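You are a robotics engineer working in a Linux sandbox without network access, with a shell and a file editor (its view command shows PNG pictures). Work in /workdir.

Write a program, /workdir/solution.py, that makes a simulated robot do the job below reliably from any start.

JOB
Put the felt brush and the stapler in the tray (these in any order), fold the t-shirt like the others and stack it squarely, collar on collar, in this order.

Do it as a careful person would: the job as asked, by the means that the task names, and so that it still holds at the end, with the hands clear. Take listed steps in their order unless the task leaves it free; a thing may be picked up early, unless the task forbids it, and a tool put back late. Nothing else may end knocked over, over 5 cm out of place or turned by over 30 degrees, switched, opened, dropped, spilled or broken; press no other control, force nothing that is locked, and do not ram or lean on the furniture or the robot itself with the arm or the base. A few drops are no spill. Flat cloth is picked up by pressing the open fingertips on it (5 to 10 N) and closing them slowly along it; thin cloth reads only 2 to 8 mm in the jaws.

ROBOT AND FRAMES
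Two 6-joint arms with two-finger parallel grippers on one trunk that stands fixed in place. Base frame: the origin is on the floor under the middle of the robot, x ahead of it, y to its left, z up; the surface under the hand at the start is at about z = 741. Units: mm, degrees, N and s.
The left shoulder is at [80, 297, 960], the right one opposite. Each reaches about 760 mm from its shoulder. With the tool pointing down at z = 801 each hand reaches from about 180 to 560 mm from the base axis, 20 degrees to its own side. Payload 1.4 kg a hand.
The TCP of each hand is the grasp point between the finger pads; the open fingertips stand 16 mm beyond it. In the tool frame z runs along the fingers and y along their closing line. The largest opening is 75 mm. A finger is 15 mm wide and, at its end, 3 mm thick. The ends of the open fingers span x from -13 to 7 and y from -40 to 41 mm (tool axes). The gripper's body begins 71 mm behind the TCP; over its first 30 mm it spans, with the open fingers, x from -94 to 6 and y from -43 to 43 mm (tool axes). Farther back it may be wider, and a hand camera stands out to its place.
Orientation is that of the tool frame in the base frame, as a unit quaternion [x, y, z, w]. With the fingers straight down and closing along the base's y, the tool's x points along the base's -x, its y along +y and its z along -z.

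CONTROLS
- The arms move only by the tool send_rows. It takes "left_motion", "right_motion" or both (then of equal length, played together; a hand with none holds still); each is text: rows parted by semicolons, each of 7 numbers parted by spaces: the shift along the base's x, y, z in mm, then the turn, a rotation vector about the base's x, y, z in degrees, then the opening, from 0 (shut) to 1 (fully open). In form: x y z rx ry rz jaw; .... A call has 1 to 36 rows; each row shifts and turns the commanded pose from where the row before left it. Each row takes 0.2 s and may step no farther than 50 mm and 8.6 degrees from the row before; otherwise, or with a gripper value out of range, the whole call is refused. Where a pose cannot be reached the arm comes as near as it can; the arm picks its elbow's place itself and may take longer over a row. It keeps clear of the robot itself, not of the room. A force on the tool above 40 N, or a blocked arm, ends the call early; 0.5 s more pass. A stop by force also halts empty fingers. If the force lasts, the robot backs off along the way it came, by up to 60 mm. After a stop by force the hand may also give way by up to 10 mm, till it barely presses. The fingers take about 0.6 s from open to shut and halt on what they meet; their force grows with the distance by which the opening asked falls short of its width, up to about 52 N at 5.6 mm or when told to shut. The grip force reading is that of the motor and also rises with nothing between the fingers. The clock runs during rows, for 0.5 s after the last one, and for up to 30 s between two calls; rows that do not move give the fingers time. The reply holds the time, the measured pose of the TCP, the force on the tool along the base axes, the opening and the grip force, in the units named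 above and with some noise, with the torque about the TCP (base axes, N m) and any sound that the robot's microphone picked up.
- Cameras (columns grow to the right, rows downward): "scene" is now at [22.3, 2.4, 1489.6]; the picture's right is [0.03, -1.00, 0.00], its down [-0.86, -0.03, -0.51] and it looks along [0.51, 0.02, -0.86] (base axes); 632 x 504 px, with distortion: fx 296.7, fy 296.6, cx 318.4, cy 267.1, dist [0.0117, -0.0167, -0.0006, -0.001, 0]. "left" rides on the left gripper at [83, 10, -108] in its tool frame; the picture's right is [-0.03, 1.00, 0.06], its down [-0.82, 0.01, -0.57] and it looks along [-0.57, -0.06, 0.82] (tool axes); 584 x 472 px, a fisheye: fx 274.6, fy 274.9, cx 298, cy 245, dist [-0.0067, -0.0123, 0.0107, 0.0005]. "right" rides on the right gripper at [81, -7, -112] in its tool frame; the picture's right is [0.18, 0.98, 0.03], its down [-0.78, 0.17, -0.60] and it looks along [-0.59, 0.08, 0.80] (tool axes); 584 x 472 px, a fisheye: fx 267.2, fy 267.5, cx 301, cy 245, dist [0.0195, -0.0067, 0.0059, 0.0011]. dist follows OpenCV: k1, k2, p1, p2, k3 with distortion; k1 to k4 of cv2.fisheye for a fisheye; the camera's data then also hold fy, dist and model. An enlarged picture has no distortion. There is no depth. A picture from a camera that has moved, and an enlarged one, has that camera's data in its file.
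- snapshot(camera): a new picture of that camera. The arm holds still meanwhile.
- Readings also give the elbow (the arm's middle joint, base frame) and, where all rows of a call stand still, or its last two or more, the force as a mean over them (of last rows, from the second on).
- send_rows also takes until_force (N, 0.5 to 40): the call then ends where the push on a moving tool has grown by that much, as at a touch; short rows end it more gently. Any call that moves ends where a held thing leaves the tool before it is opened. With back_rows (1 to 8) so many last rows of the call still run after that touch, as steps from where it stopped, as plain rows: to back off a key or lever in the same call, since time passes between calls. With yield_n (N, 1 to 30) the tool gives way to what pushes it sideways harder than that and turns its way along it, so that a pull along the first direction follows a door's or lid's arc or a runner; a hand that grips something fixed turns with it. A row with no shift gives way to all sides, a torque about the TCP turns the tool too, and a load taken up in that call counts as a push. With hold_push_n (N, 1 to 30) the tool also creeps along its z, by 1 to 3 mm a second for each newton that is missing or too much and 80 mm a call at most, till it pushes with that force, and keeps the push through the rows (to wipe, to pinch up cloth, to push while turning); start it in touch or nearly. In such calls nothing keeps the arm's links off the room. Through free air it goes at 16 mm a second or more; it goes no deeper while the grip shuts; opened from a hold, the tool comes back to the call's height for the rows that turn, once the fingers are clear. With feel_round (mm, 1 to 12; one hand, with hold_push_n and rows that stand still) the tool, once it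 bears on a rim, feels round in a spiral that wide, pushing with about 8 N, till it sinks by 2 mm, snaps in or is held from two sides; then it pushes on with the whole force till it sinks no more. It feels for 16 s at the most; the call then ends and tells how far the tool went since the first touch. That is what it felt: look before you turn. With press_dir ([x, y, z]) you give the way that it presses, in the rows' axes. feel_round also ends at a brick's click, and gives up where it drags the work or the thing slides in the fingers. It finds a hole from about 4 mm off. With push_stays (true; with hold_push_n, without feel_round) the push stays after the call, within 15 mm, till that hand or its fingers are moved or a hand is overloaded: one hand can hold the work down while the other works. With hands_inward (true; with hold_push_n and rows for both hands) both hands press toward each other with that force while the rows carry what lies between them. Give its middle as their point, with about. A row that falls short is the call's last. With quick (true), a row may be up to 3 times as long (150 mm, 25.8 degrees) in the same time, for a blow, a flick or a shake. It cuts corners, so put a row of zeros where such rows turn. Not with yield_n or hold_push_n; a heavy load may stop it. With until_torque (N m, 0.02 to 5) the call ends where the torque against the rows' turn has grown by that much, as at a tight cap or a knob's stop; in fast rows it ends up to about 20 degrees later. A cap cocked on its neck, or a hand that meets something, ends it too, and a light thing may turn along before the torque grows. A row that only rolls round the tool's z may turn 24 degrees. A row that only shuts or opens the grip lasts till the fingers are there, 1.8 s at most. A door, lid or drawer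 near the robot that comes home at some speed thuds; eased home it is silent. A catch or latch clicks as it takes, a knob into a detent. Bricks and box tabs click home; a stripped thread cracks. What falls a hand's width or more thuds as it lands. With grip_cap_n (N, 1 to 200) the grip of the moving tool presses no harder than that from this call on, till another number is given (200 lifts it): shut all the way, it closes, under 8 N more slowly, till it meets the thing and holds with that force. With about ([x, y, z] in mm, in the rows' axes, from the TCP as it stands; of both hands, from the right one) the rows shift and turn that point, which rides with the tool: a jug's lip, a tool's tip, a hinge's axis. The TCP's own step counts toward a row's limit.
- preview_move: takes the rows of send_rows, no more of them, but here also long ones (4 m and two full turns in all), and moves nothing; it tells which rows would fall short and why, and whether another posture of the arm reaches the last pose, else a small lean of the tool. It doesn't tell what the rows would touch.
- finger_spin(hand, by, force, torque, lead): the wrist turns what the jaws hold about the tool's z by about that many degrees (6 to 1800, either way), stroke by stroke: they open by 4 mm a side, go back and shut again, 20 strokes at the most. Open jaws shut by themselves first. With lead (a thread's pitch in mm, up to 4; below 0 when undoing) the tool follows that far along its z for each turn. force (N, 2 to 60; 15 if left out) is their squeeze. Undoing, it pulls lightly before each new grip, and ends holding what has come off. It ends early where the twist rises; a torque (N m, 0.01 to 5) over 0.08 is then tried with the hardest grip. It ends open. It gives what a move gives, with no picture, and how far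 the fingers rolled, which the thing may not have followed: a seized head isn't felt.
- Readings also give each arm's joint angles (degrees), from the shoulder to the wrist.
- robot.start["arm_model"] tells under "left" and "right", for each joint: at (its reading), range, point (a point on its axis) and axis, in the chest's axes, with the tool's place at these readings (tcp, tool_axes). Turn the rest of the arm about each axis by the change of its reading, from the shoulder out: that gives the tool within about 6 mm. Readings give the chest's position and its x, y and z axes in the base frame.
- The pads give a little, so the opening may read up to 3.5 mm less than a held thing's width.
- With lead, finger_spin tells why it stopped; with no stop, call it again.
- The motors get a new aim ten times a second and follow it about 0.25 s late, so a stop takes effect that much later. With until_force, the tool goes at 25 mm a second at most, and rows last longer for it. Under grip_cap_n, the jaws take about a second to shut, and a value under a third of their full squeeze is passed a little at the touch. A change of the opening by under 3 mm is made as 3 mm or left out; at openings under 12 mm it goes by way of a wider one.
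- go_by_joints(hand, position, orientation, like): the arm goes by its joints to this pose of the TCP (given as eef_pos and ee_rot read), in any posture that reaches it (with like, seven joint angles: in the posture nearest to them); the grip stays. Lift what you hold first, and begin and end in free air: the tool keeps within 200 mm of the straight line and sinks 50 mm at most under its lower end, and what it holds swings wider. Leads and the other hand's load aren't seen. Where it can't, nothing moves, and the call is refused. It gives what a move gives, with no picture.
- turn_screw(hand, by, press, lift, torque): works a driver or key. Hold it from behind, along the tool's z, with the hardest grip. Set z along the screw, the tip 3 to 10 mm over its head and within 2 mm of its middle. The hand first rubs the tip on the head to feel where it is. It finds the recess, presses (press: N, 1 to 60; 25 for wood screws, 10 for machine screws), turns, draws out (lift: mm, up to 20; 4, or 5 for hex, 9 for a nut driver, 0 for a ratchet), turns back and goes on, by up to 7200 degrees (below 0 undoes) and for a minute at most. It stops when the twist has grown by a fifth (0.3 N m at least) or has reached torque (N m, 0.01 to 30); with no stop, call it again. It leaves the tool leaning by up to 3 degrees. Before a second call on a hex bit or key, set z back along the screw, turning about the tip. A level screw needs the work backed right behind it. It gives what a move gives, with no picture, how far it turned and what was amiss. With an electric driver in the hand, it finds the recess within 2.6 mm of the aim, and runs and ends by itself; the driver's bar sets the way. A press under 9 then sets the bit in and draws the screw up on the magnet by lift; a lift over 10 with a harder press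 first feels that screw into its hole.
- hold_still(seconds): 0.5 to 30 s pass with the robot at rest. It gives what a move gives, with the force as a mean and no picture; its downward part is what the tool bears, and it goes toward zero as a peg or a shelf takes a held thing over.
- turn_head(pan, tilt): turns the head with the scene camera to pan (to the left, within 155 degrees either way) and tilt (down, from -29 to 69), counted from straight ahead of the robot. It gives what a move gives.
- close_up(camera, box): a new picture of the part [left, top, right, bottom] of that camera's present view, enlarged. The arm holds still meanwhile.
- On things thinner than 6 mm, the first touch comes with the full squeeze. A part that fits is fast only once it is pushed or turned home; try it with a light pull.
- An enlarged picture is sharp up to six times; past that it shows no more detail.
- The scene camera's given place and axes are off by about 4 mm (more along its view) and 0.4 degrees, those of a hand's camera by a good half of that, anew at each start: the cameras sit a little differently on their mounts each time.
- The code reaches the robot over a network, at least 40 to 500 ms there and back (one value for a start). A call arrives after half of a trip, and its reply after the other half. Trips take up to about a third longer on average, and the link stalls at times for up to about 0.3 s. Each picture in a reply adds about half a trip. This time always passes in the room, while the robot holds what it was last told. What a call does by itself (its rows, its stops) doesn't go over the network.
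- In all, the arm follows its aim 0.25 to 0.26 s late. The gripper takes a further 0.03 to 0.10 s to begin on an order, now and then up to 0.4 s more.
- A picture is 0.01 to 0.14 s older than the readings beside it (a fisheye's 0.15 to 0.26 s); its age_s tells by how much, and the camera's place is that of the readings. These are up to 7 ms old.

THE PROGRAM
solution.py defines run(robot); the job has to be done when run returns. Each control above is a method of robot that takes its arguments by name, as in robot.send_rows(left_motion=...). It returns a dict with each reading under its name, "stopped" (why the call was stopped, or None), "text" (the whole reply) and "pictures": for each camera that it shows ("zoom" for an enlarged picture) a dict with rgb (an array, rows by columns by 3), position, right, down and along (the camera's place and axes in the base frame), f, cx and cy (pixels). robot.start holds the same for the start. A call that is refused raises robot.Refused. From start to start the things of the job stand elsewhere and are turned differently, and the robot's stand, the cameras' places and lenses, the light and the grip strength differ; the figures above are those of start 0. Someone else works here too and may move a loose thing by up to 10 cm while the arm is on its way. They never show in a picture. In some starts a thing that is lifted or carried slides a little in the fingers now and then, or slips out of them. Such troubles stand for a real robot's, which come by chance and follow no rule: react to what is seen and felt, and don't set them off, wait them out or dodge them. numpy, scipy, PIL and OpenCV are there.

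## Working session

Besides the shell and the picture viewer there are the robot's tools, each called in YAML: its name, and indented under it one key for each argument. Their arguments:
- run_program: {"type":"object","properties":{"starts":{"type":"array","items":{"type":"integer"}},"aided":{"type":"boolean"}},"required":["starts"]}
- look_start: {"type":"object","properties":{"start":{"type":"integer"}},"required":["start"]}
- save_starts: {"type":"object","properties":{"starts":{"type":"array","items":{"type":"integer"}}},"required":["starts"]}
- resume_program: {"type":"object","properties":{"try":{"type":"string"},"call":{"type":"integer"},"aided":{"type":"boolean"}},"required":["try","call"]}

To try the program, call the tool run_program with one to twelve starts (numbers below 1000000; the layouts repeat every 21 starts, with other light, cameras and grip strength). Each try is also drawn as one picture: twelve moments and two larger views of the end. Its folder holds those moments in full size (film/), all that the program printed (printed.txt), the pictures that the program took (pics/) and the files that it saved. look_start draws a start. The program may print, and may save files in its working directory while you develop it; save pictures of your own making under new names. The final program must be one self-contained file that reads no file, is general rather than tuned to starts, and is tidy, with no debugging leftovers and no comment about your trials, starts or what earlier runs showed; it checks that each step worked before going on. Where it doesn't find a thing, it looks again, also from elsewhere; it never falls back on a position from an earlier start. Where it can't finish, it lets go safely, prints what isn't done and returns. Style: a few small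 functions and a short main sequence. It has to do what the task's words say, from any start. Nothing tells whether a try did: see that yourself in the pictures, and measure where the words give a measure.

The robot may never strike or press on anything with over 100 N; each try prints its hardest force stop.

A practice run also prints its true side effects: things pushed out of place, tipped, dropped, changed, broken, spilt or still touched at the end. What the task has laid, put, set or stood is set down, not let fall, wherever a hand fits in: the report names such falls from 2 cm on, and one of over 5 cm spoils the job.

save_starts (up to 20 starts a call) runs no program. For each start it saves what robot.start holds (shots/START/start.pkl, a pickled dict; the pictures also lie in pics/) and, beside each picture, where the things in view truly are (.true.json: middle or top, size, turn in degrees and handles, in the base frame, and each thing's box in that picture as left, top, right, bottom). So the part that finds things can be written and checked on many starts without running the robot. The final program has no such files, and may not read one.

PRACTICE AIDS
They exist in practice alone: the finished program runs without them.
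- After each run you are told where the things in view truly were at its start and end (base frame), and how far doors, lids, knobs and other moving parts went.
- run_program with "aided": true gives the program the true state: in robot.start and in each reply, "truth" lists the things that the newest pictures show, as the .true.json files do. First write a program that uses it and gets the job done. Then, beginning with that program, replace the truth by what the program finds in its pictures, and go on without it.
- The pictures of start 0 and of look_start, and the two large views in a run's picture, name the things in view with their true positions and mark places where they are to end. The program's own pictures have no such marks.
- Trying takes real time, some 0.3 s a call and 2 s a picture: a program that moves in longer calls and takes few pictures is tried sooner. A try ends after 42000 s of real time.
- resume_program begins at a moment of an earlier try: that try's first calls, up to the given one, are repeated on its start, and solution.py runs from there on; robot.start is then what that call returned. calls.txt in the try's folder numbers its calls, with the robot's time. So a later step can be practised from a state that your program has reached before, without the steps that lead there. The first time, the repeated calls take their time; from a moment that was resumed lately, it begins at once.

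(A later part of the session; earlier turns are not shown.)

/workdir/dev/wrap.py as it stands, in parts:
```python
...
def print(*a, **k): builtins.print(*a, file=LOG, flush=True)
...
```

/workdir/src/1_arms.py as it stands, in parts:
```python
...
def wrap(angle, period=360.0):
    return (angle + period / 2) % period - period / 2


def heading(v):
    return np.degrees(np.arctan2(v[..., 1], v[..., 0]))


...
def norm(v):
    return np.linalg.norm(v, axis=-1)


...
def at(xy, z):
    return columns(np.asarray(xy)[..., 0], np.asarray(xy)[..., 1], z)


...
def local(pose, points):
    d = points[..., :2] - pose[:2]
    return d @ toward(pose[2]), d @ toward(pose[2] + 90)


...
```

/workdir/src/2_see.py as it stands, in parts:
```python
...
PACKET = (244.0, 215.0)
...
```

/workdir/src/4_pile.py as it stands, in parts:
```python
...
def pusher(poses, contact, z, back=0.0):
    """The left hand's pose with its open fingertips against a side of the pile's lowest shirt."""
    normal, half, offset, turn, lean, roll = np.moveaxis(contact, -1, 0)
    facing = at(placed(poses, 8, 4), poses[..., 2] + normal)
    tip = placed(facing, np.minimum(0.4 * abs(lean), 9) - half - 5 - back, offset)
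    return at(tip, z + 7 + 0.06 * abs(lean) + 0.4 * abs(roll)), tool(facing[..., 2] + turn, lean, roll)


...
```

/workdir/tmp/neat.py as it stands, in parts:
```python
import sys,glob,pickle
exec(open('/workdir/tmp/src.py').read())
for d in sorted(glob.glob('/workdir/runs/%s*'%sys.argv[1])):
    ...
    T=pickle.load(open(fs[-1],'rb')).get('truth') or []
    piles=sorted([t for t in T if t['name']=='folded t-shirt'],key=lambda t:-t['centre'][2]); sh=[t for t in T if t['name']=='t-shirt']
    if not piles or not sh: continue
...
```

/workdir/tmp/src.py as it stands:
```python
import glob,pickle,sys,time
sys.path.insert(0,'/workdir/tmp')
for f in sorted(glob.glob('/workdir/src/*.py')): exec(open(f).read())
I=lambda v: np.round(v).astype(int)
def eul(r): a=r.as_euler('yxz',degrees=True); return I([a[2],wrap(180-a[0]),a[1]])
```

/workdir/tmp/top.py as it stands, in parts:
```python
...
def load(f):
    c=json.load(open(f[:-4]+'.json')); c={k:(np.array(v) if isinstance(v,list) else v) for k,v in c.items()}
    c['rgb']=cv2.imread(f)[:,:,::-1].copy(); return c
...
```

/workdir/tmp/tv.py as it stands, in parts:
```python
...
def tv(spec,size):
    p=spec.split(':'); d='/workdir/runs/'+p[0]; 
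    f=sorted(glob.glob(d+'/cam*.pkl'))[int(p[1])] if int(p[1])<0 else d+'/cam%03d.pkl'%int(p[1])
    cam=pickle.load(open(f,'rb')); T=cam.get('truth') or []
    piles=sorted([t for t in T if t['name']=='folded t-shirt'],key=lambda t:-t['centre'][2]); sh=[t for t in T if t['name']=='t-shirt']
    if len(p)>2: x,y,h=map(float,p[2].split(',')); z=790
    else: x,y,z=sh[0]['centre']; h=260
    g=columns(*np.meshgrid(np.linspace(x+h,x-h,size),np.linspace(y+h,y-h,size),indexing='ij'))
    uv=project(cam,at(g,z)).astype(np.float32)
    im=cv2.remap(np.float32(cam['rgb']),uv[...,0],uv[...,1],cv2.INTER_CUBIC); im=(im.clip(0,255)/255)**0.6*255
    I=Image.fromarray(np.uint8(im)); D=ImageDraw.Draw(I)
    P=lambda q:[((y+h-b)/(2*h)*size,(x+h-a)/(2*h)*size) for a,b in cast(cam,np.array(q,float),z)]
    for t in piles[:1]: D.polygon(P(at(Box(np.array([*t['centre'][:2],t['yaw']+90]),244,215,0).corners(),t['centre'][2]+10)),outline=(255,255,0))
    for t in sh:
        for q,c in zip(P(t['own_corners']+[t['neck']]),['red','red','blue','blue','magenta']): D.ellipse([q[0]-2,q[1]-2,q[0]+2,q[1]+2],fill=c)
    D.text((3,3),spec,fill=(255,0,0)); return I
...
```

View /workdir/runs/014_start110/film.png

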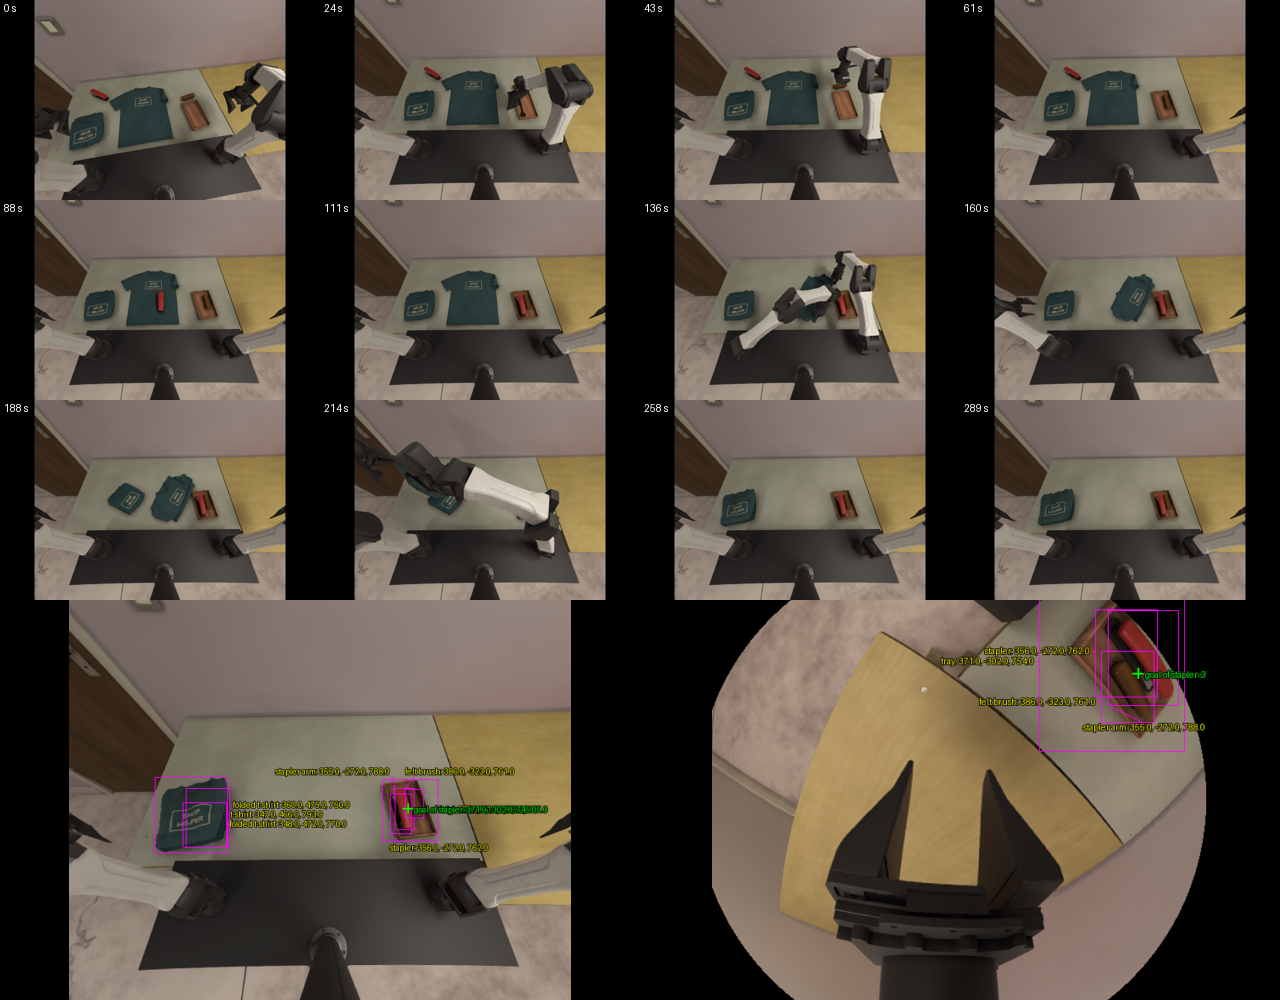

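```bash
cd /workdir && for s in 105 119 120 122 125 123; do echo "== $s"; grep -n -i -E "force|block|stop|short|refus|left the" runs/014_start$s/log.txt | cut -c1-330; done
```

```text
== 105
144:  #82 t188.3 r802 send_ | l n18 [283 489 751] R(129,-21,-1) F[ 1 -1  0] w74.9 , the hardest at 40 N stopped in row 6 (left hand): the force on the tool passed its limit at 40 N (the readings are from after the stop); the commanded pose is now the measured one
174:  #105 t250.7 r1570 send_ | l n24 [407 409 816] R(46,-11,-21) F[ 5  3 -1] w3.6 | r n24 [299 288 824] R(41,45,-12) F[-2 -6  1] w4.6 right hand : row 24 (row 24: the arm would meet the robot's body; short by 6.0 mm and 0.0 degrees) , the hardest at 40 N
== 119
182:  #112 t256.5 r2270 send_ | l n17 [359 287 744] R(32,46,0) F[-1  0  1] w75.0 , the hardest at 40 N stopped in row 17 (left hand): the force on the tool passed its limit at 40 N (the readings are from after the stop); the commanded pose is now the measured one
== 120
75:  #43 t88.0 r112 send_ | l n19 [583 167 817] R(1,22,-0) F[0 1 1] w0.0 stopped in row 8 (left hand): the held thing left the tool; the commanded pose is now the measured one
167:  #96 t233.7 r1099 send_ | l n12 [300 134 744] R(-144,-21,-2) F[ 0 -2 -3] w74.8 , the hardest at 40 N stopped in row 6 (left hand): the force on the tool passed its limit at 40 N (the readings are from after the stop); the commanded pose is now the measured one
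== 122
159:  #97 t223.0 r1896 send_ | l n24 [384 249 867] R(25,-11,-18) F[3 0 0] w3.8 | r n24 [240 165 884] R(25,28,-14) F[ 0 -4  0] w2.9 right hand : row 20 (row 20: the arm would meet the other arm; short by 20.0 mm and 1.0 degrees)
160:  #98 t224.0 r1923 send_ | l n4 [380 265 852] R(26,-12,-20) F[ 1 -1  1] w3.8 | r n4 [240 167 880] R(26,28,-15) F[1 4 1] w2.9 right hand : row 1 (row 1: the arm would meet the other arm; short by 43.0 mm and 6.0 degrees)
161:  #99 t224.9 r1952 send_ | l n3 [369 277 835] R(26,-12,-20) F[ 1 -1  1] w3.8 | r n3 [239 167 879] R(26,28,-15) F[ 0 -7 -1] w2.9 right hand : row 1 (row 1: the arm would meet the other arm; short by 47.0 mm and 8.0 degrees)
== 125
158:  #96 t208.3 r1658 send_ | l n24 [397 122 999] R(-1,11,-10) F[-3  2 -1] w6.1 | r n24 [236 106 997] R(2,29,7) F[2 2 2] w3.2 left hand : row 10 (row 10: the arm would meet the other arm; short by 13.0 mm and 2.0 degrees)
159:  #97 t209.3 r1687 send_ | l n14 [399 99.4 979] R(0,7,-11) F[-7  3 -4] w6.1 | r n14 [239 77.7 971] R(3,27,0) F[-1 -7 -3] w3.2 left hand : row 1 (row 1: the arm would meet the other arm; short by 13.0 mm and 2.0 degrees)
160:  #98 t210.3 r1717 send_ | l n13 [402 105 977] R(1,6,-11) F[-1  0  0] w6.1 | r n13 [240 88.1 974] R(3,27,1) F[ 0 -4 -1] w3.2 right hand : row 1 (row 1: the arm would meet the other arm; short by 10.0 mm and 1.0 degrees)
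161:  #99 t211.3 r1744 send_ | l n12 [400 126 978] R(2,6,-11) F[ 4 -3  2] w6.1 | r n12 [239 97.0 975] R(3,27,2) F[ 0 -8 -4] w3.2 right hand : row 1 (row 1: the arm would meet the other arm; short by 24.0 mm and 3.0 degrees)
162:  #100 t212.3 r1775 send_ | l n11 [396 146 964] R(1,4,-11) F[ 6 -3  2] w6.1 | r n11 [237 113 972] R(3,28,2) F[ 1 -3 -1] w3.2 right hand : row 1 (row 1: the arm would meet the other arm; short by 27.0 mm and 1.0 degrees)
163:  #101 t213.2 r1805 send_ | l n10 [397 150 963] R(1,4,-10) F[-2  0 -1] w6.1 | r n10 [236 132 959] R(3,29,2) F[0 0 0] w3.2 left hand : row 1 (row 1: the arm would meet the other arm; short by 18.0 mm and 3.0 degrees) right hand : row 1 (row 1: the arm would meet the other arm; short by 24.0 mm and 1.0 degrees)
== 123
```

```bash
cd /workdir && cat > tmp/pushlog.py <<'E'
import sys,glob,re
for d in sorted(glob.glob('/workdir/runs/%s*'%sys.argv[1])):
    print('==',d[-8:])
    L=open(d+'/log.txt').read().split('\n'); inp=False
    for i,l in enumerate(L):
        if l.startswith('> push_pile'):
            m=re.findall(r'\[[^\]]*\]',l)[:2]; r=[re.search(r'R\([^)]*\)',x) for x in L[i+1:i+4]]
            j=next(k for k in range(i,len(L)) if 'snaps' in L[k] or k==len(L)-1)
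            print('  ',m[0],'->',m[1],r[0].group(0) if r[0] else '',' '.join(re.findall(r'folded \[(\S+ \S+) \S+ (y\S+)\]',L[j])[k][0]+' '+re.findall(r'folded \[(\S+ \S+) \S+ (y\S+)\]',L[j])[k][1]+';' for k in range(len(re.findall(r'folded',L[j])))),L[j+1][11:32])
        if l.startswith('< slide_pile') or l.startswith('> fold_onto'): print(l[:100])
E
python3 tmp/pushlog.py 014
```

```text
== start105
   [332 526 3.7] -> [365 375 44.2] R(93,-9,-2) 358 368 y42; 362 377 y38;  [358 370 38.7] cpu0.
   [358 370 38.7] -> [401 292 53.9] R(129,-21,-1)   [358 369 38.5] cpu0.
   [358 369 38.5] -> [408 301 51.9] R(128,-21,-0) 422 300 y49; 425 308 y46;  [423 301 47.1] cpu0.
< slide_pile ([423 301 47.1], 15.0) cpu13.2
> fold_onto_pile (([457 -97.4 58.4], <435x755>, [-80.0 160]), [423 301 47.1])
   [423 301 47.1] -> [326 520 -0.3] R(-43,0,-0) 324 517 y4; 335 520 y2;  [312 507 5.3] cpu0.1
   [336 516 3.8] -> [318 520 3.7] R(4,4,1)   [312 507 5.3] cpu0.1
< slide_pile ([336 516 3.8], 10.5) cpu1.6
== start107
   [334 467 5.6] -> [428 300 49.0] R(96,-23,-0) 420 293 y46; 424 301 y43;  [421 291 44.5] cpu0.
   [421 291 44.5] -> [437 309 46.8] R(-135,-22,0) 442 309 y46; 446 317 y43;  [443 307 44.8] cpu0.
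   [443 307 44.8] -> [410 285 57.0] R(44,5,-11) 423 288 y56; 424 297 y53;  [425 286 55.0] cpu0.
< slide_pile ([425 286 55.0], 3.2) cpu18.8
> fold_onto_pile (([436 -113 58.0], <435x755>, [-79.4 171]), [425 286 55.0])
   [425 286 55.0] -> [328 461 1.6] R(-35,3,1) 352 456 y6; 366 457 y6;  [358 454 7.0] cpu0.1
   [351 460 6.2] -> [328 461 5.6] R(6,6,1) 339 459 y4; 353 458 y4;  [346 458 5.5] cpu0.1
< slide_pile ([338 463 4.6], 10.9) cpu1.1
== start108
== start110
   [366 462 7.5] -> [436 299 50.8] R(98,-22,-0) 453 319 y50; 454 328 y48;  [450 315 48.0] cpu0.
   [450 315 48.0] -> [410 270 57.0] R(47,5,-11) 427 279 y60; 426 287 y58;  [425 275 58.0] cpu0.
< slide_pile ([425 275 58.0], 5.1) cpu10.5
> fold_onto_pile (([438 -114 57.7], <435x755>, [-83.9 162]), [425 275 58.0])
   [425 275 58.0] -> [352 456 3.6] R(-32,4,1) 346 457 y12; 358 461 y11;  [346 451 13.7] cpu0.
   [338 453 14.4] -> [349 417 3.5] R(105,-22,-1) 354 426 y2; 365 424 y2;  [353 422 3.9] cpu0.1
   [346 425 4.6] -> [352 468 3.6] R(-85,-22,-0) 348 472 y11; 360 475 y10;  [347 466 12.9] cpu0.
< slide_pile ([340 468 13.5], 13.2) cpu2.5
== start112
   [324 518 11.7] -> [443 304 51.3] R(102,-18,-3) 453 287 y48; 456 295 y45;  [452 288 46.4] cpu0.
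   [452 288 46.4] -> [410 255 57.0] R(45,5,-11) 425 252 y56; 426 260 y53;  [425 253 55.2] cpu0.
< slide_pile ([425 253 55.2], 3.5) cpu11.6
> fold_onto_pile (([439 -139 59.5], <435x755>, [-67.3 175]), [425 253 55.2])
   [425 253 55.2] -> [310 512 7.8] R(-35,4,1) 316 491 y9; 326 491 y8;  [302 495 12.9] cpu0.
   [310 493 11.3] -> [310 524 7.8] R(-79,-22,0) 308 534 y14; 317 537 y13;  [297 535 15.4] cpu0.
   [304 534 13.8] -> [310 512 15.8] R(104,-11,0) 314 509 y11; 324 512 y10;  [301 512 14.3] cpu0.
< slide_pile ([308 511 12.6], 2.6) cpu1.6
== start113
   [358 567 -6.7] -> [363 465 19.2] R(83,6,-11) 372 494 y21; 381 502 y18;  [375 490 17.2] cpu0.
   [375 490 17.2] -> [410 330 57.0] R(107,-21,-1) 441 393 y57; 441 403 y54;  [444 390 55.6] cpu0.
   [444 390 55.6] -> [410 285 67.0] R(56,12,-0) 413 294 y68; 415 304 y65;  [416 292 66.5] cpu0.
< slide_pile ([416 292 66.5], 9.8) cpu15.0
> fold_onto_pile (([441 -97.7 60.1], <435x755>, [-77.5 161]), [416 292 66.5])
   [416 292 66.5] -> [435 365 48.2] R(-113,-22,0) 440 365 y55; 440 371 y52;  [450 358 55.5] cpu0.
   [443 363 52.9] -> [358 498 10.3] R(-37,1,1) 379 500 y15; 391 498 y14;  [385 485 17.6] cpu0.
   [382 493 15.0] -> [352 573 -2.4] R(-75,-22,0) 370 584 y-3; 378 577 y-3;  [372 572 1.5] cpu0.1
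   [372 581 -1.0] -> [381 518 10.9] R(88,5,-11) 381 550 y10; 391 556 y7;  [385 535 14.2] cpu0.
   [383 543 11.6] -> [388 504 23.5] R(102,-6,-5) 389 528 y23; 396 529 y20;  [396 512 25.7] cpu0.
   [393 519 23.1] -> [401 496 28.3] R(113,-22,0) 395 514 y28; 402 516 y25;  [404 499 29.6] cpu0.
   [400 506 27.0] -> [352 573 -2.4] R(-63,-22,0) 370 579 y1; 383 576 y-1;  [372 569 4.0] cpu0.1
< slide_pile ([371 577 1.5], 20.2) cpu7.6
== start115
   [412 379 2.3] -> [441 265 43.2] R(93,-22,-0)   [453 278 38.9] cpu0.
   [453 278 38.9] -> [410 240 57.0] R(38,12,0)   [420 244 55.8] cpu0.
< slide_pile ([420 244 55.8], 6.7) cpu8.1
> fold_onto_pile (([442 -133 59.7], <435x755>, [-92.4 156]), [420 244 55.8])
   [420 244 55.8] -> [452 291 41.6] R(-124,-22,0) 457 298 y44;  [460 298 42.7] cpu0.
   [450 291 42.9] -> [398 385 6.3] R(-47,1,1) 434 378 y7; 434 376 y7;  [435 376 5.2] cpu0.1
   [422 376 5.5] -> [423 341 15.5] R(95,-22,-0) 436 365 y10; 436 364 y10;  [438 363 7.9] cpu0.1
   [425 363 8.1] -> [428 330 17.9] R(98,-22,-0) 438 356 y13; 438 355 y13;  [440 354 11.8] cpu0.
   [427 353 12.1] -> [406 385 6.3] R(-78,-22,0) 435 391 y7; 435 391 y7;  [436 389 4.8] cpu0.1
< slide_pile ([423 390 5.0], 18.5) cpu4.0
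== start119
   [469 451 -2.9] -> [485 310 41.0] R(87,2,-3) 487 322 y41; 490 331 y38;  [484 325 38.7] cpu0.
   [484 325 38.7] -> [410 255 57.0] R(38,18,-11) 428 250 y61; 426 260 y58;  [428 252 58.6] cpu0.
< slide_pile ([428 252 58.6], 4.4) cpu7.8
> fold_onto_pile (([454 -136 56.8], <435x755>, [-83.6 157]), [428 252 58.6])
   [428 252 58.6] -> [478 333 27.6] R(58,46,10) 482 327 y38; 482 334 y38;  [479 332 35.3] cpu0.
   [477 334 32.1] -> [455 445 1.0] R(-58,-0,0) 457 441 y8; 466 446 y8;  [452 451 5.3] cpu0.1
< slide_pile ([452 454 2.1], 5.3) cpu2.2
== start120
   [350 363 -7.4] -> [397 236 35.5] R(83,-10,0) 401 250 y39; 405 259 y36;  [399 247 37.4] cpu0.
   [399 247 37.4] -> [440 270 57.0] R(-143,-20,-8)   [399 247 37.5] cpu0.
   [399 247 37.5] -> [440 270 57.0] R(-142,-20,-8) 442 284 y58; 440 296 y55;  [440 281 57.0] cpu0.
< slide_pile ([440 281 57.0], 3.5) cpu9.6
> fold_onto_pile (([456 -131 59.3], <435x755>, [-90.8 154]), [440 281 57.0])
   [440 281 57.0] -> [344 369 -3.6] R(-32,4,9) 381 376 y18; 394 374 y18;  [374 374 16.9] cpu0.
   [376 376 18.4] -> [390 291 30.1] R(108,-22,-1) 414 313 y30; 426 313 y30;  [408 311 28.0] cpu0.
   [410 313 29.5] -> [349 393 -1.0] R(-61,-19,4) 375 404 y6; 390 406 y6;  [367 404 5.8] cpu0.1
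   [369 405 7.2] -> [364 427 -1.2] R(-83,-22,0) 371 440 y6; 386 442 y6;  [363 440 5.5] cpu0.1
   [365 441 6.9] -> [344 357 -3.6] R(97,-19,-5) 378 370 y-2; 393 368 y-2;  [368 371 -3.1] cpu0.
   [371 371 -1.6] -> [344 369 -3.6] R(-2,4,1) 354 365 y0; 369 364 y-1;  [344 365 -1.8] cpu0.
< slide_pile ([347 366 -0.4], 6.5) cpu4.3
== start122
   [258 473 -2.8] -> [401 227 36.3] R(88,-22,-0) 338 231 y16;  [330 196 26.1] cpu0.
< slide_pile ([330 196 26.1], 102.3) cpu6.7
> fold_onto_pile (([439 -135 58.0], <435x755>, [-87.0 153]), [330 196 26.1])
== start123
   [496 485 -16.0] -> [484 337 37.6] R(74,15,-11) 503 350 y35; 508 359 y33;  [504 352 34.0] cpu0.
   [504 352 34.0] -> [472 377 42.9] R(-55,15,12) 477 385 y39; 487 386 y36;  [479 384 36.4] cpu0.
   [479 384 36.4] -> [498 352 48.6] R(126,-21,-0) 498 360 y44; 507 362 y42;  [500 360 44.3] cpu0.
   [500 360 44.3] -> [510 343 55.7] R(-46,46,1) 512 345 y53;  [516 346 52.9] cpu0.
   [516 346 52.9] -> [473 289 74.9] R(52,17,-11) 474 289 y74;  [480 290 73.2] cpu0.
   [480 290 73.2] -> [440 225 62.0] R(73,0,-8)   [452 233 65.7] cpu0.
< slide_pile ([452 233 65.7], 13.7) cpu19.9
> fold_onto_pile (([445 -132 59.9], <435x755>, [-77.1 158]), [452 233 65.7])
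   [452 233 65.7] -> [476 311 48.7] R(-114,-22,0) 490 306 y54;  [499 306 55.2] cpu0.
   [494 308 53.4] -> [522 365 24.9] R(53,46,-0)   [545 347 37.4] cpu0.
< slide_pile ([540 351 35.6], 154.5) cpu3.4
== start125
   [314 332 5.4] -> [372 224 3.0] R(96,-22,-0) 329 225 y3; 341 231 y0;  [330 224 3.0] cpu0.1
< slide_pile ([330 224 3.0], 115.1) cpu3.3
> fold_onto_pile (([438 -137 61.2], <435x755>, [-80.7 164]), [330 224 3.0])
```

```bash
cd /workdir && cat > tmp/pushfit.py <<'E'
import sys,glob,re,pickle
exec(open('/workdir/tmp/src.py').read())
A=lambda s:np.array(s.strip('[]()R').replace(',',' ').split(),float)
def piles(d,n):
    T=pickle.load(open(d+'/cam%03d.pkl'%n,'rb')).get('truth') or []
    P=sorted([t for t in T if t['name']=='folded t-shirt'],key=lambda t:-t['centre'][2])
    return [np.array([*t['centre'][:2],wrap(t['yaw']+90)]) for t in P]
out=[]
for d in sorted(glob.glob('/workdir/runs/%s*'%sys.argv[1])):
    L=open(d+'/log.txt').read().split('\n')
    for i,l in enumerate(L):
        if not l.startswith('> push_pile'): continue
        s,e=map(A,re.findall(r'\[[^\]]*\]',l)[:2])
        try:
            j=next(k for k in range(i,len(L)) if 'snaps' in L[k]); h=next(k for k in range(i,0,-1) if 'snaps' in L[k])
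        except StopIteration: continue
        P0,P1=piles(d,int(L[h].split()[0][1:])),piles(d,int(L[j].split()[0][1:]))
        if len(P0)<2 or len(P1)<2 or 'stopped' in L[i+2]: continue
        k=next(k for k in range(i+2,j) if ' n2 ' in L[k])
        m=re.search(r'(\[[^\]]*\]) (R\([^)]*\))',L[k-1]); tip,R=A(m.group(1)),A(m.group(2))
        ch=e-s; way=heading(ch)-(s+e)[2]/2; slant=wrap(way,90); normal=round(way-slant); ln=norm(ch[:2])
        half=(PACKET[1] if normal%180 else PACKET[0])/2
        line=-(np.radians(ch[2])/ln*1e4+half*np.sin(np.radians(slant)))/np.cos(np.radians(slant))
        off=np.sign(line)*min(abs(line),sum(PACKET)/2-half-76)
        c=P1[1]-P0[1]; aw=wrap(heading(c)-(P0[1]+P1[1])[2]/2-normal)
        f=at(P1[1],P1[1][2]+normal); u,v=local(f,tip)
        t0=pusher(s,np.array([normal,half,off,180,-22,0]),740)[0]; u0,v0=local(at(P0[1],P0[1][2]+normal),t0)
        rel=np.array([*local(P1[0],P1[1]),P1[1][2]-P1[0][2]])
        out.append('n%4d lean%3d r%3d len%4d/%4d turn%4d/%4d slant%4d/%4d line%4d v0%4d v1%4d gap%4d dθ%3d rel %s %s'%(wrap(normal),R[1],R[2],ln,norm(c[:2]),ch[2],c[2],slant,aw,line,v0,v,-u-half,wrap(f[2]-R[0],180),np.round(rel).astype(int),d[-3:]))
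print('\n'.join(sorted(out)))
E
python3 tmp/pushfit.py 014; grep -A8 "> push_pile" runs/014_start122/log.txt | cut -c1-200
```

```text
n   0 lean-21 r  0 len  47/  50 turn  19/  19 slant -17/   1 line -36 v0 -36 v1 -49 gap   9 dθ -1 rel [ 9  8 -3] 120
n   0 lean-21 r -2 len  47/   0 turn  19/   0 slant -17/ -36 line -37 v0 -36 v1 -39 gap  36 dθ  0 rel [ 9  4 -3] 120
n   0 lean-22 r  0 len  75/  71 turn -18/ -13 slant  18/  11 line   4 v0   0 v1  14 gap  -1 dθ  4 rel [ 5  3 -3] 113
n   0 lean-22 r -1 len  24/  27 turn   2/   0 slant   2/  -6 line -22 v0 -26 v1 -23 gap   1 dθ -4 rel [ 9  3 -3] 107
n  90 lean  1 r  0 len 195/ 186 turn -54/ -47 slant  -8/ -13 line  65 v0  48 v1  56 gap   4 dθ  8 rel [13  1 -1] 110
n  90 lean  1 r  0 len 239/ 230 turn -47/ -44 slant   0/   0 line  33 v0  30 v1  37 gap   4 dθ  3 rel [11  2 -2] 105
n  90 lean  2 r  1 len 113/ 113 turn -31/ -30 slant  -5/ -14 line  58 v0  51 v1  58 gap   5 dθ  8 rel [10  4  0] 119
n  90 lean  2 r  1 len 159/ 136 turn -42/ -38 slant   0/ -11 line  45 v0  40 v1  70 gap   0 dθ  4 rel [11 -5 -1] 113
n  90 lean  2 r  1 len 200/ 170 turn -53/ -47 slant   0/  -9 line  45 v0  41 v1  77 gap  -1 dθ  5 rel [14  0  0] 107
n  90 lean  2 r 11 len 130/  90 turn -60/ -37 slant  20/  -5 line  46 v0  46 v1 110 gap -12 dθ 22 rel [12 -6  0] 120
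n  90 lean  5 r  3 len 283/ 251 turn -47/ -45 slant  -7/  -7 line  43 v0  38 v1  31 gap   0 dθ  3 rel [10 -2 -1] 112
n  90 lean 14 r  8 len  40/  34 turn   8/   3 slant  13/   3 line -65 v0 -48 v1 -51 gap   2 dθ -6 rel [ 8 -6 -3] 123
n  90 lean-20 r  2 len  43/  51 turn   0/   8 slant -12/   0 line  27 v0  33 v1  33 gap   5 dθ  7 rel [12  1 -1] 110
n  90 lean-21 r  0 len  38/  36 turn  -5/  -6 slant  24/  -5 line -19 v0 -14 v1   5 gap   0 dθ  1 rel [0 0 0] 115
n  90 lean-21 r  3 len  22/  36 turn  -8/   0 slant   9/   0 line  47 v0  56 v1  58 gap   5 dθ  8 rel [15  0  0] 120
n  90 lean-22 r  0 len  31/  46 turn  -3/   5 slant  -9/   0 line  38 v0  39 v1  47 gap   2 dθ  5 rel [ 9  1 -1] 112
n  90 lean-22 r  0 len  82/  62 turn -29/ -26 slant  23/   5 line  21 v0  16 v1  44 gap   0 dθ  2 rel [13 -3 -2] 113
n  90 lean-22 r  1 len  85/  80 turn -17/ -17 slant  14/   3 line   9 v0   9 v1  19 gap  -2 dθ  1 rel [ 8 -7  0] 113
n  90 lean-22 r  3 len 100/  99 turn -30/ -24 slant  23/   3 line  11 v0  18 v1  43 gap   8 dθ  8 rel [15  0  0] 120
n -90 lean  1 r  0 len 141/ 124 turn  43/  41 slant -12/ -15 line -31 v0 -39 v1 -43 gap  -1 dθ -3 rel [ 8  5 -3] 119
n -90 lean  1 r -8 len 102/  72 turn  25/  26 slant  -3/   8 line -37 v0 -37 v1 -56 gap -14 dθ -2 rel [11  4 -3] 113
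n -90 lean  2 r -8 len  63/  24 turn  11/  10 slant   3/  29 line -38 v0 -40 v1 -54 gap -17 dθ -4 rel [11  4 -3] 113
n -90 lean 13 r -9 len 148/ 118 turn  53/  50 slant -15/  -5 line -35 v0 -38 v1 -62 gap   0 dθ -5 rel [ 9  5 -2] 123
n -90 lean-10 r  0 len  22/  25 turn   2/  -3 slant   0/   4 line -16 v0 -23 v1 -34 gap  15 dθ -6 rel [10  1 -1] 112
n -90 lean-10 r  0 len  39/  27 turn  11/  13 slant -10/  -3 line -34 v0 -44 v1 -46 gap -12 dθ -4 rel [ 7 -2 -3] 113
n -90 lean-10 r -1 len 135/ 117 turn  42/  46 slant   6/   8 line -67 v0 -53 v1 -50 gap  -1 dθ  0 rel [ 9  4 -3] 120
n -90 lean-10 r -3 len 154/ 161 turn  40/  36 slant -11/ -13 line -24 v0 -31 v1 -13 gap   9 dθ -7 rel [ 9  4 -4] 105
n -90 lean-20 r -1 len  86/  74 turn -10/  -8 slant -15/   3 line  52 v0  31 v1  11 gap  -1 dθ  1 rel [15 -1  0] 120
n -90 lean-21 r  0 len  24/  14 turn   5/   5 slant  -6/   2 line -25 v0 -29 v1 -30 gap -11 dθ -3 rel [ 7 -2 -3] 113
n -90 lean-21 r  0 len  37/  37 turn -10/  -9 slant   8/   4 line  35 v0  16 v1  23 gap  -2 dθ -2 rel [11 -2  0] 110
n -90 lean-21 r  0 len 122/ 115 turn  -2/  -4 slant  24/   5 line -44 v0 -50 v1 -12 gap  -5 dθ -4 rel [12  5 -3] 125
n -90 lean-21 r  0 len 191/ 195 turn  43/  37 slant   2/   0 line -43 v0 -45 v1 -43 gap  -4 dθ -6 rel [ 9  3 -3] 107
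n -90 lean-21 r  1 len 177/ 167 turn  43/  40 slant  -5/  -2 line -31 v0 -39 v1 -63 gap  -4 dθ -3 rel [ 8  5 -2] 110
n -90 lean-21 r -1 len  33/   9 turn   9/   3 slant  -7/   1 line -37 v0 -36 v1 -49 gap -15 dθ -5 rel [ 0 -1  0] 115
n -90 lean-21 r -1 len  35/  12 turn  10/   3 slant  -8/   0 line -33 v0 -34 v1 -48 gap -15 dθ -6 rel [ 0 -1  0] 115
n -90 lean-22 r  0 len  86/  68 turn  11/  12 slant -14/   3 line   4 v0  -5 v1 -25 gap   2 dθ  0 rel [10 -6  0] 120
n -90 lean-22 r  0 len 163/ 115 turn  39/  36 slant -24/  -4 line   2 v0   2 v1 -72 gap -14 dθ -3 rel [ 8  5 -3] 113
n -90 lean-22 r -1 len  37/  31 turn  12/   6 slant -11/   0 line -35 v0 -36 v1 -49 gap  -1 dθ -7 rel [ 8 -5 -2] 123
n -90 lean-23 r -1 len  84/  93 turn  13/   8 slant  -8/   0 line -11 v0 -12 v1 -24 gap   3 dθ -6 rel [ 8  3 -3] 105
n -90 lean-24 r -1 len 244/ 262 turn  39/  35 slant  -2/   0 line -23 v0 -34 v1 -24 gap   9 dθ -6 rel [ 8  3 -3] 112
n-180 lean  0 r  0 len  18/   0 turn   0/   0 slant -16/ 178 line  36 v0  27 v1  24 gap  -2 dθ -2 rel [11  2 -2] 105
n-180 lean  1 r  0 len  23/  13 turn   0/  -2 slant  -8/  -9 line  22 v0  13 v1  11 gap  -2 dθ -2 rel [14 -2  0] 107
n-180 lean  1 r -8 len  53/  46 turn  10/   8 slant -13/   0 line  -6 v0 -11 v1 -28 gap   7 dθ -4 rel [ 7  4 -3] 112
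n-180 lean  2 r  0 len  27/  24 turn  -2/   1 slant   6/  10 line  -1 v0  -8 v1  -9 gap  -2 dθ  3 rel [15 -1 -1] 120
n-180 lean  2 r -9 len  39/  29 turn  12/  10 slant -17/  -5 line -18 v0 -21 v1 -30 gap   0 dθ -4 rel [ 8  4 -3] 107
n-180 lean  2 r -9 len  60/  49 turn   9/  10 slant  -4/   2 line -17 v0 -15 v1 -18 gap   0 dθ  1 rel [ 6  5 -2] 110
n-180 lean 13 r -9 len 101/  95 turn  18/  20 slant  -4/   0 line -21 v0 -26 v1 -28 gap   4 dθ  1 rel [ 8  7 -3] 119
n-180 lean 14 r  0 len 110/ 102 turn  11/  11 slant  10/  15 line -41 v0 -28 v1 -33 gap  -2 dθ -2 rel [10  2 -3] 113
> push_pile ([258 473 -2.8], [401 227 36.3], 737.6, <435x755>, ((180, -22, 0, 0), (180, -11, 0, 20), (0, 46, 0, 50), (180, 0, 0, 60), (180, 12, 0, 200), (180, -22, 8, 120), (180, -11, 8, 140), (0, 46,
  #77 t169.1 r945 send_ | l n11 [229 628 777] R(88,-22,-0) F[-4 -8  2] w74.6 
  #78 t175.7 r961 send_ | l n29 [311 289 752] R(126,-25,1) F[-2  5 10] w74.6 
  #79 t176.8 r974 send_ | l n2 [291 312 754] R(126,-23,0) F[ 1  0 -3] w74.6 
  #80 t182.2 r978 send_ | l n23 [168 562 942] R(60,1,-0) F[-1 -2  1] w44.7 
< push_pile None cpu0.1
  #81 t-1.0 r979 snaps scene [T folded [338 231 745] y16]
= find_pile [330 196 26.1] cpu0.1
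= plan_slide (inf, ([410 240 57.0])) cpu1.5
```

```bash
cd /workdir && cat > tmp/seq.py <<'E'
"""seq.py what runs... : prints tv specs; what = flat|half|packet"""
import sys,re
out=[]
for r in sys.argv[2:]:
    L=open('/workdir/runs/%s/log.txt'%r).read().split('\n')
    for w in sys.argv[1].split(','):
        key,kind,view={'flat':('> fold_in_half','snaps',':470,20,330'),'half':('< fold_in_half','close',':460,-90,260'),'half2':('< fold_in_half','snaps',':460,-90,300'),'packet':('< fold_onto_pile','close','')}[w]
        try:
            i=next(k for k,l in enumerate(L) if l.startswith(key)); j=next(k for k in range(i,len(L)) if kind in L[k])
            out.append('%s:%s%s'%(r,L[j].split()[0][1:],view))
        except StopIteration: pass
print(' '.join(out))
E
sed -i 's/z=790$/z=float(p[3]) if len(p)>3 else 752/' tmp/tv.py
python3 tmp/tv.py tmp/a.png 4 420 $(python3 tmp/seq.py half2 014_start{105,107,110,112,113,115,119,120,122,123,125}); for s in 105 107 110 112 113 115 119 120 122 123 125; do echo $s $(grep -A12 "> fold_in_half" runs/014_start$s/log.txt | grep -E "find_shirt" | cut -c14-35) $(sed -n '/> fold_in_half/,/< fold_in_half/p' runs/014_start$s/log.txt | grep -E " n1 .* n1 | n2 .* n2 " | grep -o "w[0-9.]*" | tr '\n' ' ') $(grep "= find_half" runs/014_start$s/log.txt | cut -c12-70); done
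```

```text
105 [178 146 -3.6] cpu0.2 w5.3 w1.9 w5.3 w1.9 w21.1 w20.6 ([457 -97.4 58.4], <435x755>, [-80.0 160]) cpu0.1
107 [215 134 0.2] cpu0.2 w3.4 w3.2 w3.4 w3.0 w21.1 w21.0 ([436 -113 58.0], <435x755>, [-79.4 171]) cpu0.1
110 [220 71.2 1.4] cpu0.2 w3.6 w3.0 w3.6 w3.0 w20.7 w21.0 ([438 -114 57.7], <435x755>, [-83.9 162]) cpu0.1
112 [190 82.4 4.8] cpu0.2 w1.2 w3.4 w1.2 w3.4 w20.8 w21.2 ([439 -139 59.5], <435x755>, [-67.3 175]) cpu0.1
113 [199 150 -2.4] cpu0.2 w3.3 w2.2 w3.3 w2.2 w21.5 w21.1 ([441 -97.7 60.1], <435x755>, [-77.5 161]) cpu0.1
115 [228 -0.0 -1.7] cpu0.2 w2.0 w3.6 w2.0 w3.6 w20.8 w21.4 ([442 -133 59.7], <435x755>, [-92.4 156]) cpu0.1
119 [228 62.5 -6.5] cpu0.2 w3.8 w3.1 w3.8 w3.1 w20.6 w21.0 ([454 -136 56.8], <435x755>, [-83.6 157]) cpu0.2
120 [187 27.2 -6.5] cpu0.2 w2.9 w3.5 w2.9 w3.5 w20.8 w21.4 ([456 -131 59.3], <435x755>, [-90.8 154]) cpu0.1
122 [158 88.5 3.8] cpu0.2 w3.6 w3.5 w3.6 w3.4 w3.6 w3.4 w20.6 w21.3 ([439 -135 58.0], <435x755>, [-87.0 153]) cpu0.1
123 [237 90.5 -6.0] cpu0.2 w3.6 w2.7 w3.5 w2.7 w21.6 w21.4 ([445 -132 59.9], <435x755>, [-77.1 158]) cpu0.1
125 [187 -31.8 -0.2] cpu0. w3.2 w3.2 w3.2 w3.2 w21.2 w21.1 ([438 -137 61.2], <435x755>, [-80.7 164]) cpu0.1
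```

View /workdir/tmp/a.png

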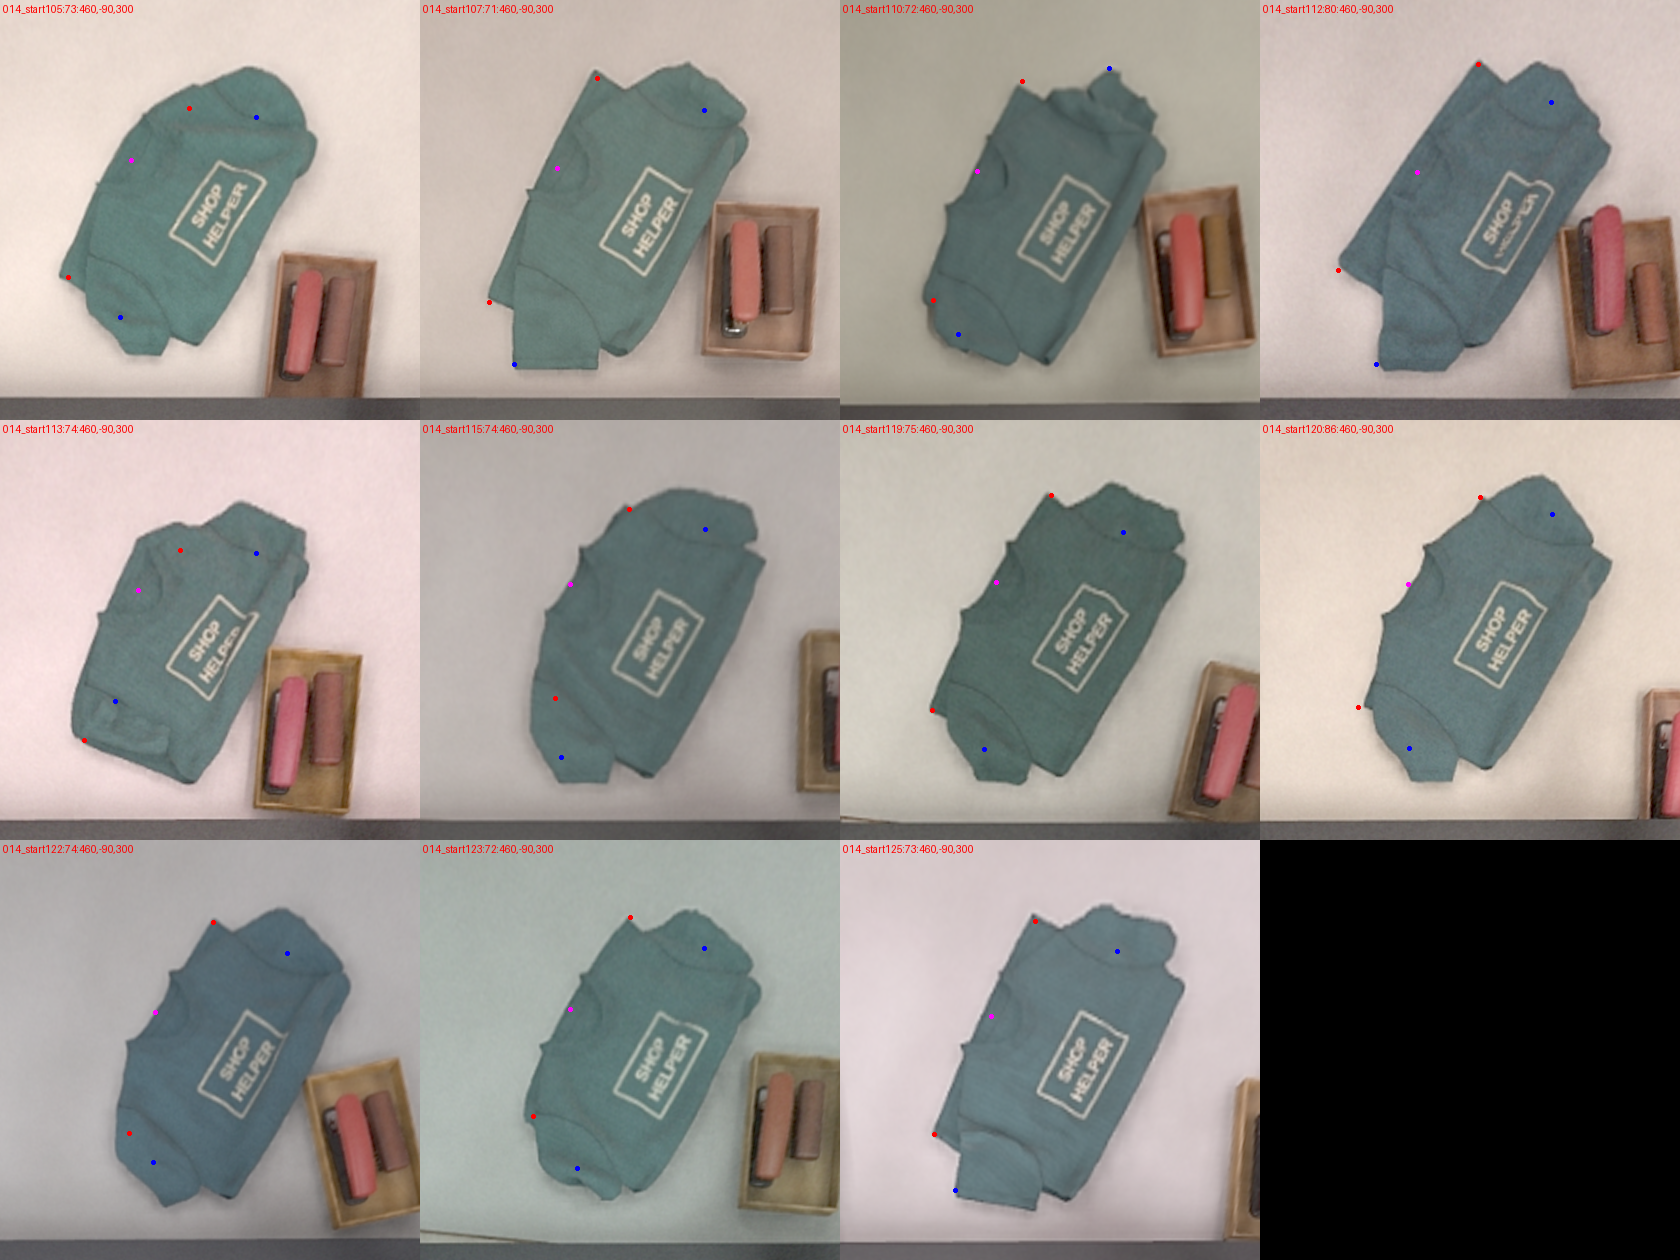

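```bash
cd /workdir && sed -i "s/else: x,y,z=sh\[0\]\['centre'\]; h=260/else: x,y,z=sh[0]['centre']; h=190/" tmp/tv.py && python3 tmp/tv.py tmp/a.png 4 420 $(python3 tmp/seq.py packet 014_start{105,107,110,112,113,115,119,120}) $(python3 tmp/seq.py flat 014_start{105,107,112,113}); for s in 105 107 110 112 113 115 119 120 123; do echo $s; grep -B1 -A4 -m1 HANG runs/014_start$s/log.txt | grep -v snaps | cut -c1-200 | sed 's/F\[[^]]*\]//g; s/\.0//g' | grep -v hold_; done
```

```text
105
  #96 t237.1 r1288 send_ | l n33 [413 400 1152] R(29,33,-33)  w3.6 | r n33 [303 277 1147] R(43,73,5)  w4.6 , the hardest at 40 N
   HANG [[326, 319, 795], [404, 348, 787]]
   HANG [[336, 317, 794], [405, 346, 786]]
   HANG [[337, 317, 794], [405, 346, 786]]
107
  #95 t240.8 r1508 send_ | l n32 [398 373 1159] R(38,26,-40)  w4.2 | r n32 [306 241 1156] R(48,69,-4)  w4.6 
   HANG [[426, 468, 943], [414, 359, 826]]
   HANG [[437, 462, 941], [429, 350, 827]]
   HANG [[435, 463, 942], [425, 353, 826]]
110
  #90 t211 r1371 send_ | l n31 [399 371 1145] R(43,21,-39)  w6.3 | r n31 [309 228 1145] R(50,65,-8)  w3 
   HANG [[423, 454, 931], [413, 357, 806]]
   HANG [[436, 448, 931], [429, 350, 807]]
   HANG [[431, 451, 931], [424, 353, 806]]
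112
  #104 t236.3 r1804 send_ | l n31 [393 340 1154] R(39,22,-41)  w6.2 | r n31 [312 210 1153] R(48,63,-7)  w4 
   HANG [[408, 396, 895], [398, 273, 818]]
   HANG [[421, 388, 894], [411, 264, 820]]
   HANG [[420, 389, 894], [409, 266, 820]]
113
  #98 t234.6 r1442 send_ | l n31 [376 379 1144] R(53,17,-41)  w5.2 | r n31 [311 234 1143] R(57,63,-13)  w4.1 
   HANG [[372, 463, 926], [374, 337, 790]]
   HANG [[384, 460, 924], [392, 332, 791]]
   HANG [[381, 461, 925], [389, 333, 791]]
115
  #93 t221.1 r1336 send_ | l n31 [402 344 1153] R(41,20,-41)  w4 | r n31 [304 203 1151] R(49,60,-8)  w4.3 
   HANG [[359, 413, 925], [420, 320, 813]]
   HANG [[354, 413, 926], [419, 320, 813]]
   HANG [[356, 413, 926], [422, 319, 813]]
119
  #93 t216.6 r1459 send_ | l n31 [401 349 1146] R(45,17,-40)  w4.4 | r n31 [314 205 1143] R(51,60,-10)  w4.6 
   HANG [[416, 393, 904], [379, 306, 801]]
   HANG [[424, 388, 903], [391, 298, 800]]
   HANG [[423, 389, 903], [390, 299, 800]]
120
  #112 t296.8 r1659 send_ | l n33 [420 384 1148] R(41,23,-39)  w6.5 | r n33 [324 238 1142] R(49,66,-8)  w4 , the hardest at 40 N
   HANG [[431, 413, 894], [431, 325, 806]]
   HANG [[422, 418, 895], [422, 330, 805]]
   HANG [[421, 418, 895], [421, 331, 805]]
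123
  #111 t272.6 r1538 send_ | l n30 [414 324 1153] R(56,8,-43)  w6.2 | r n30 [346 176 1154] R(57,59,-16)  w5 
   HANG [[438, 383, 899], [424, 287, 800]]
   HANG [[437, 384, 900], [426, 289, 800]]
   HANG [[434, 386, 900], [424, 290, 800]]
```

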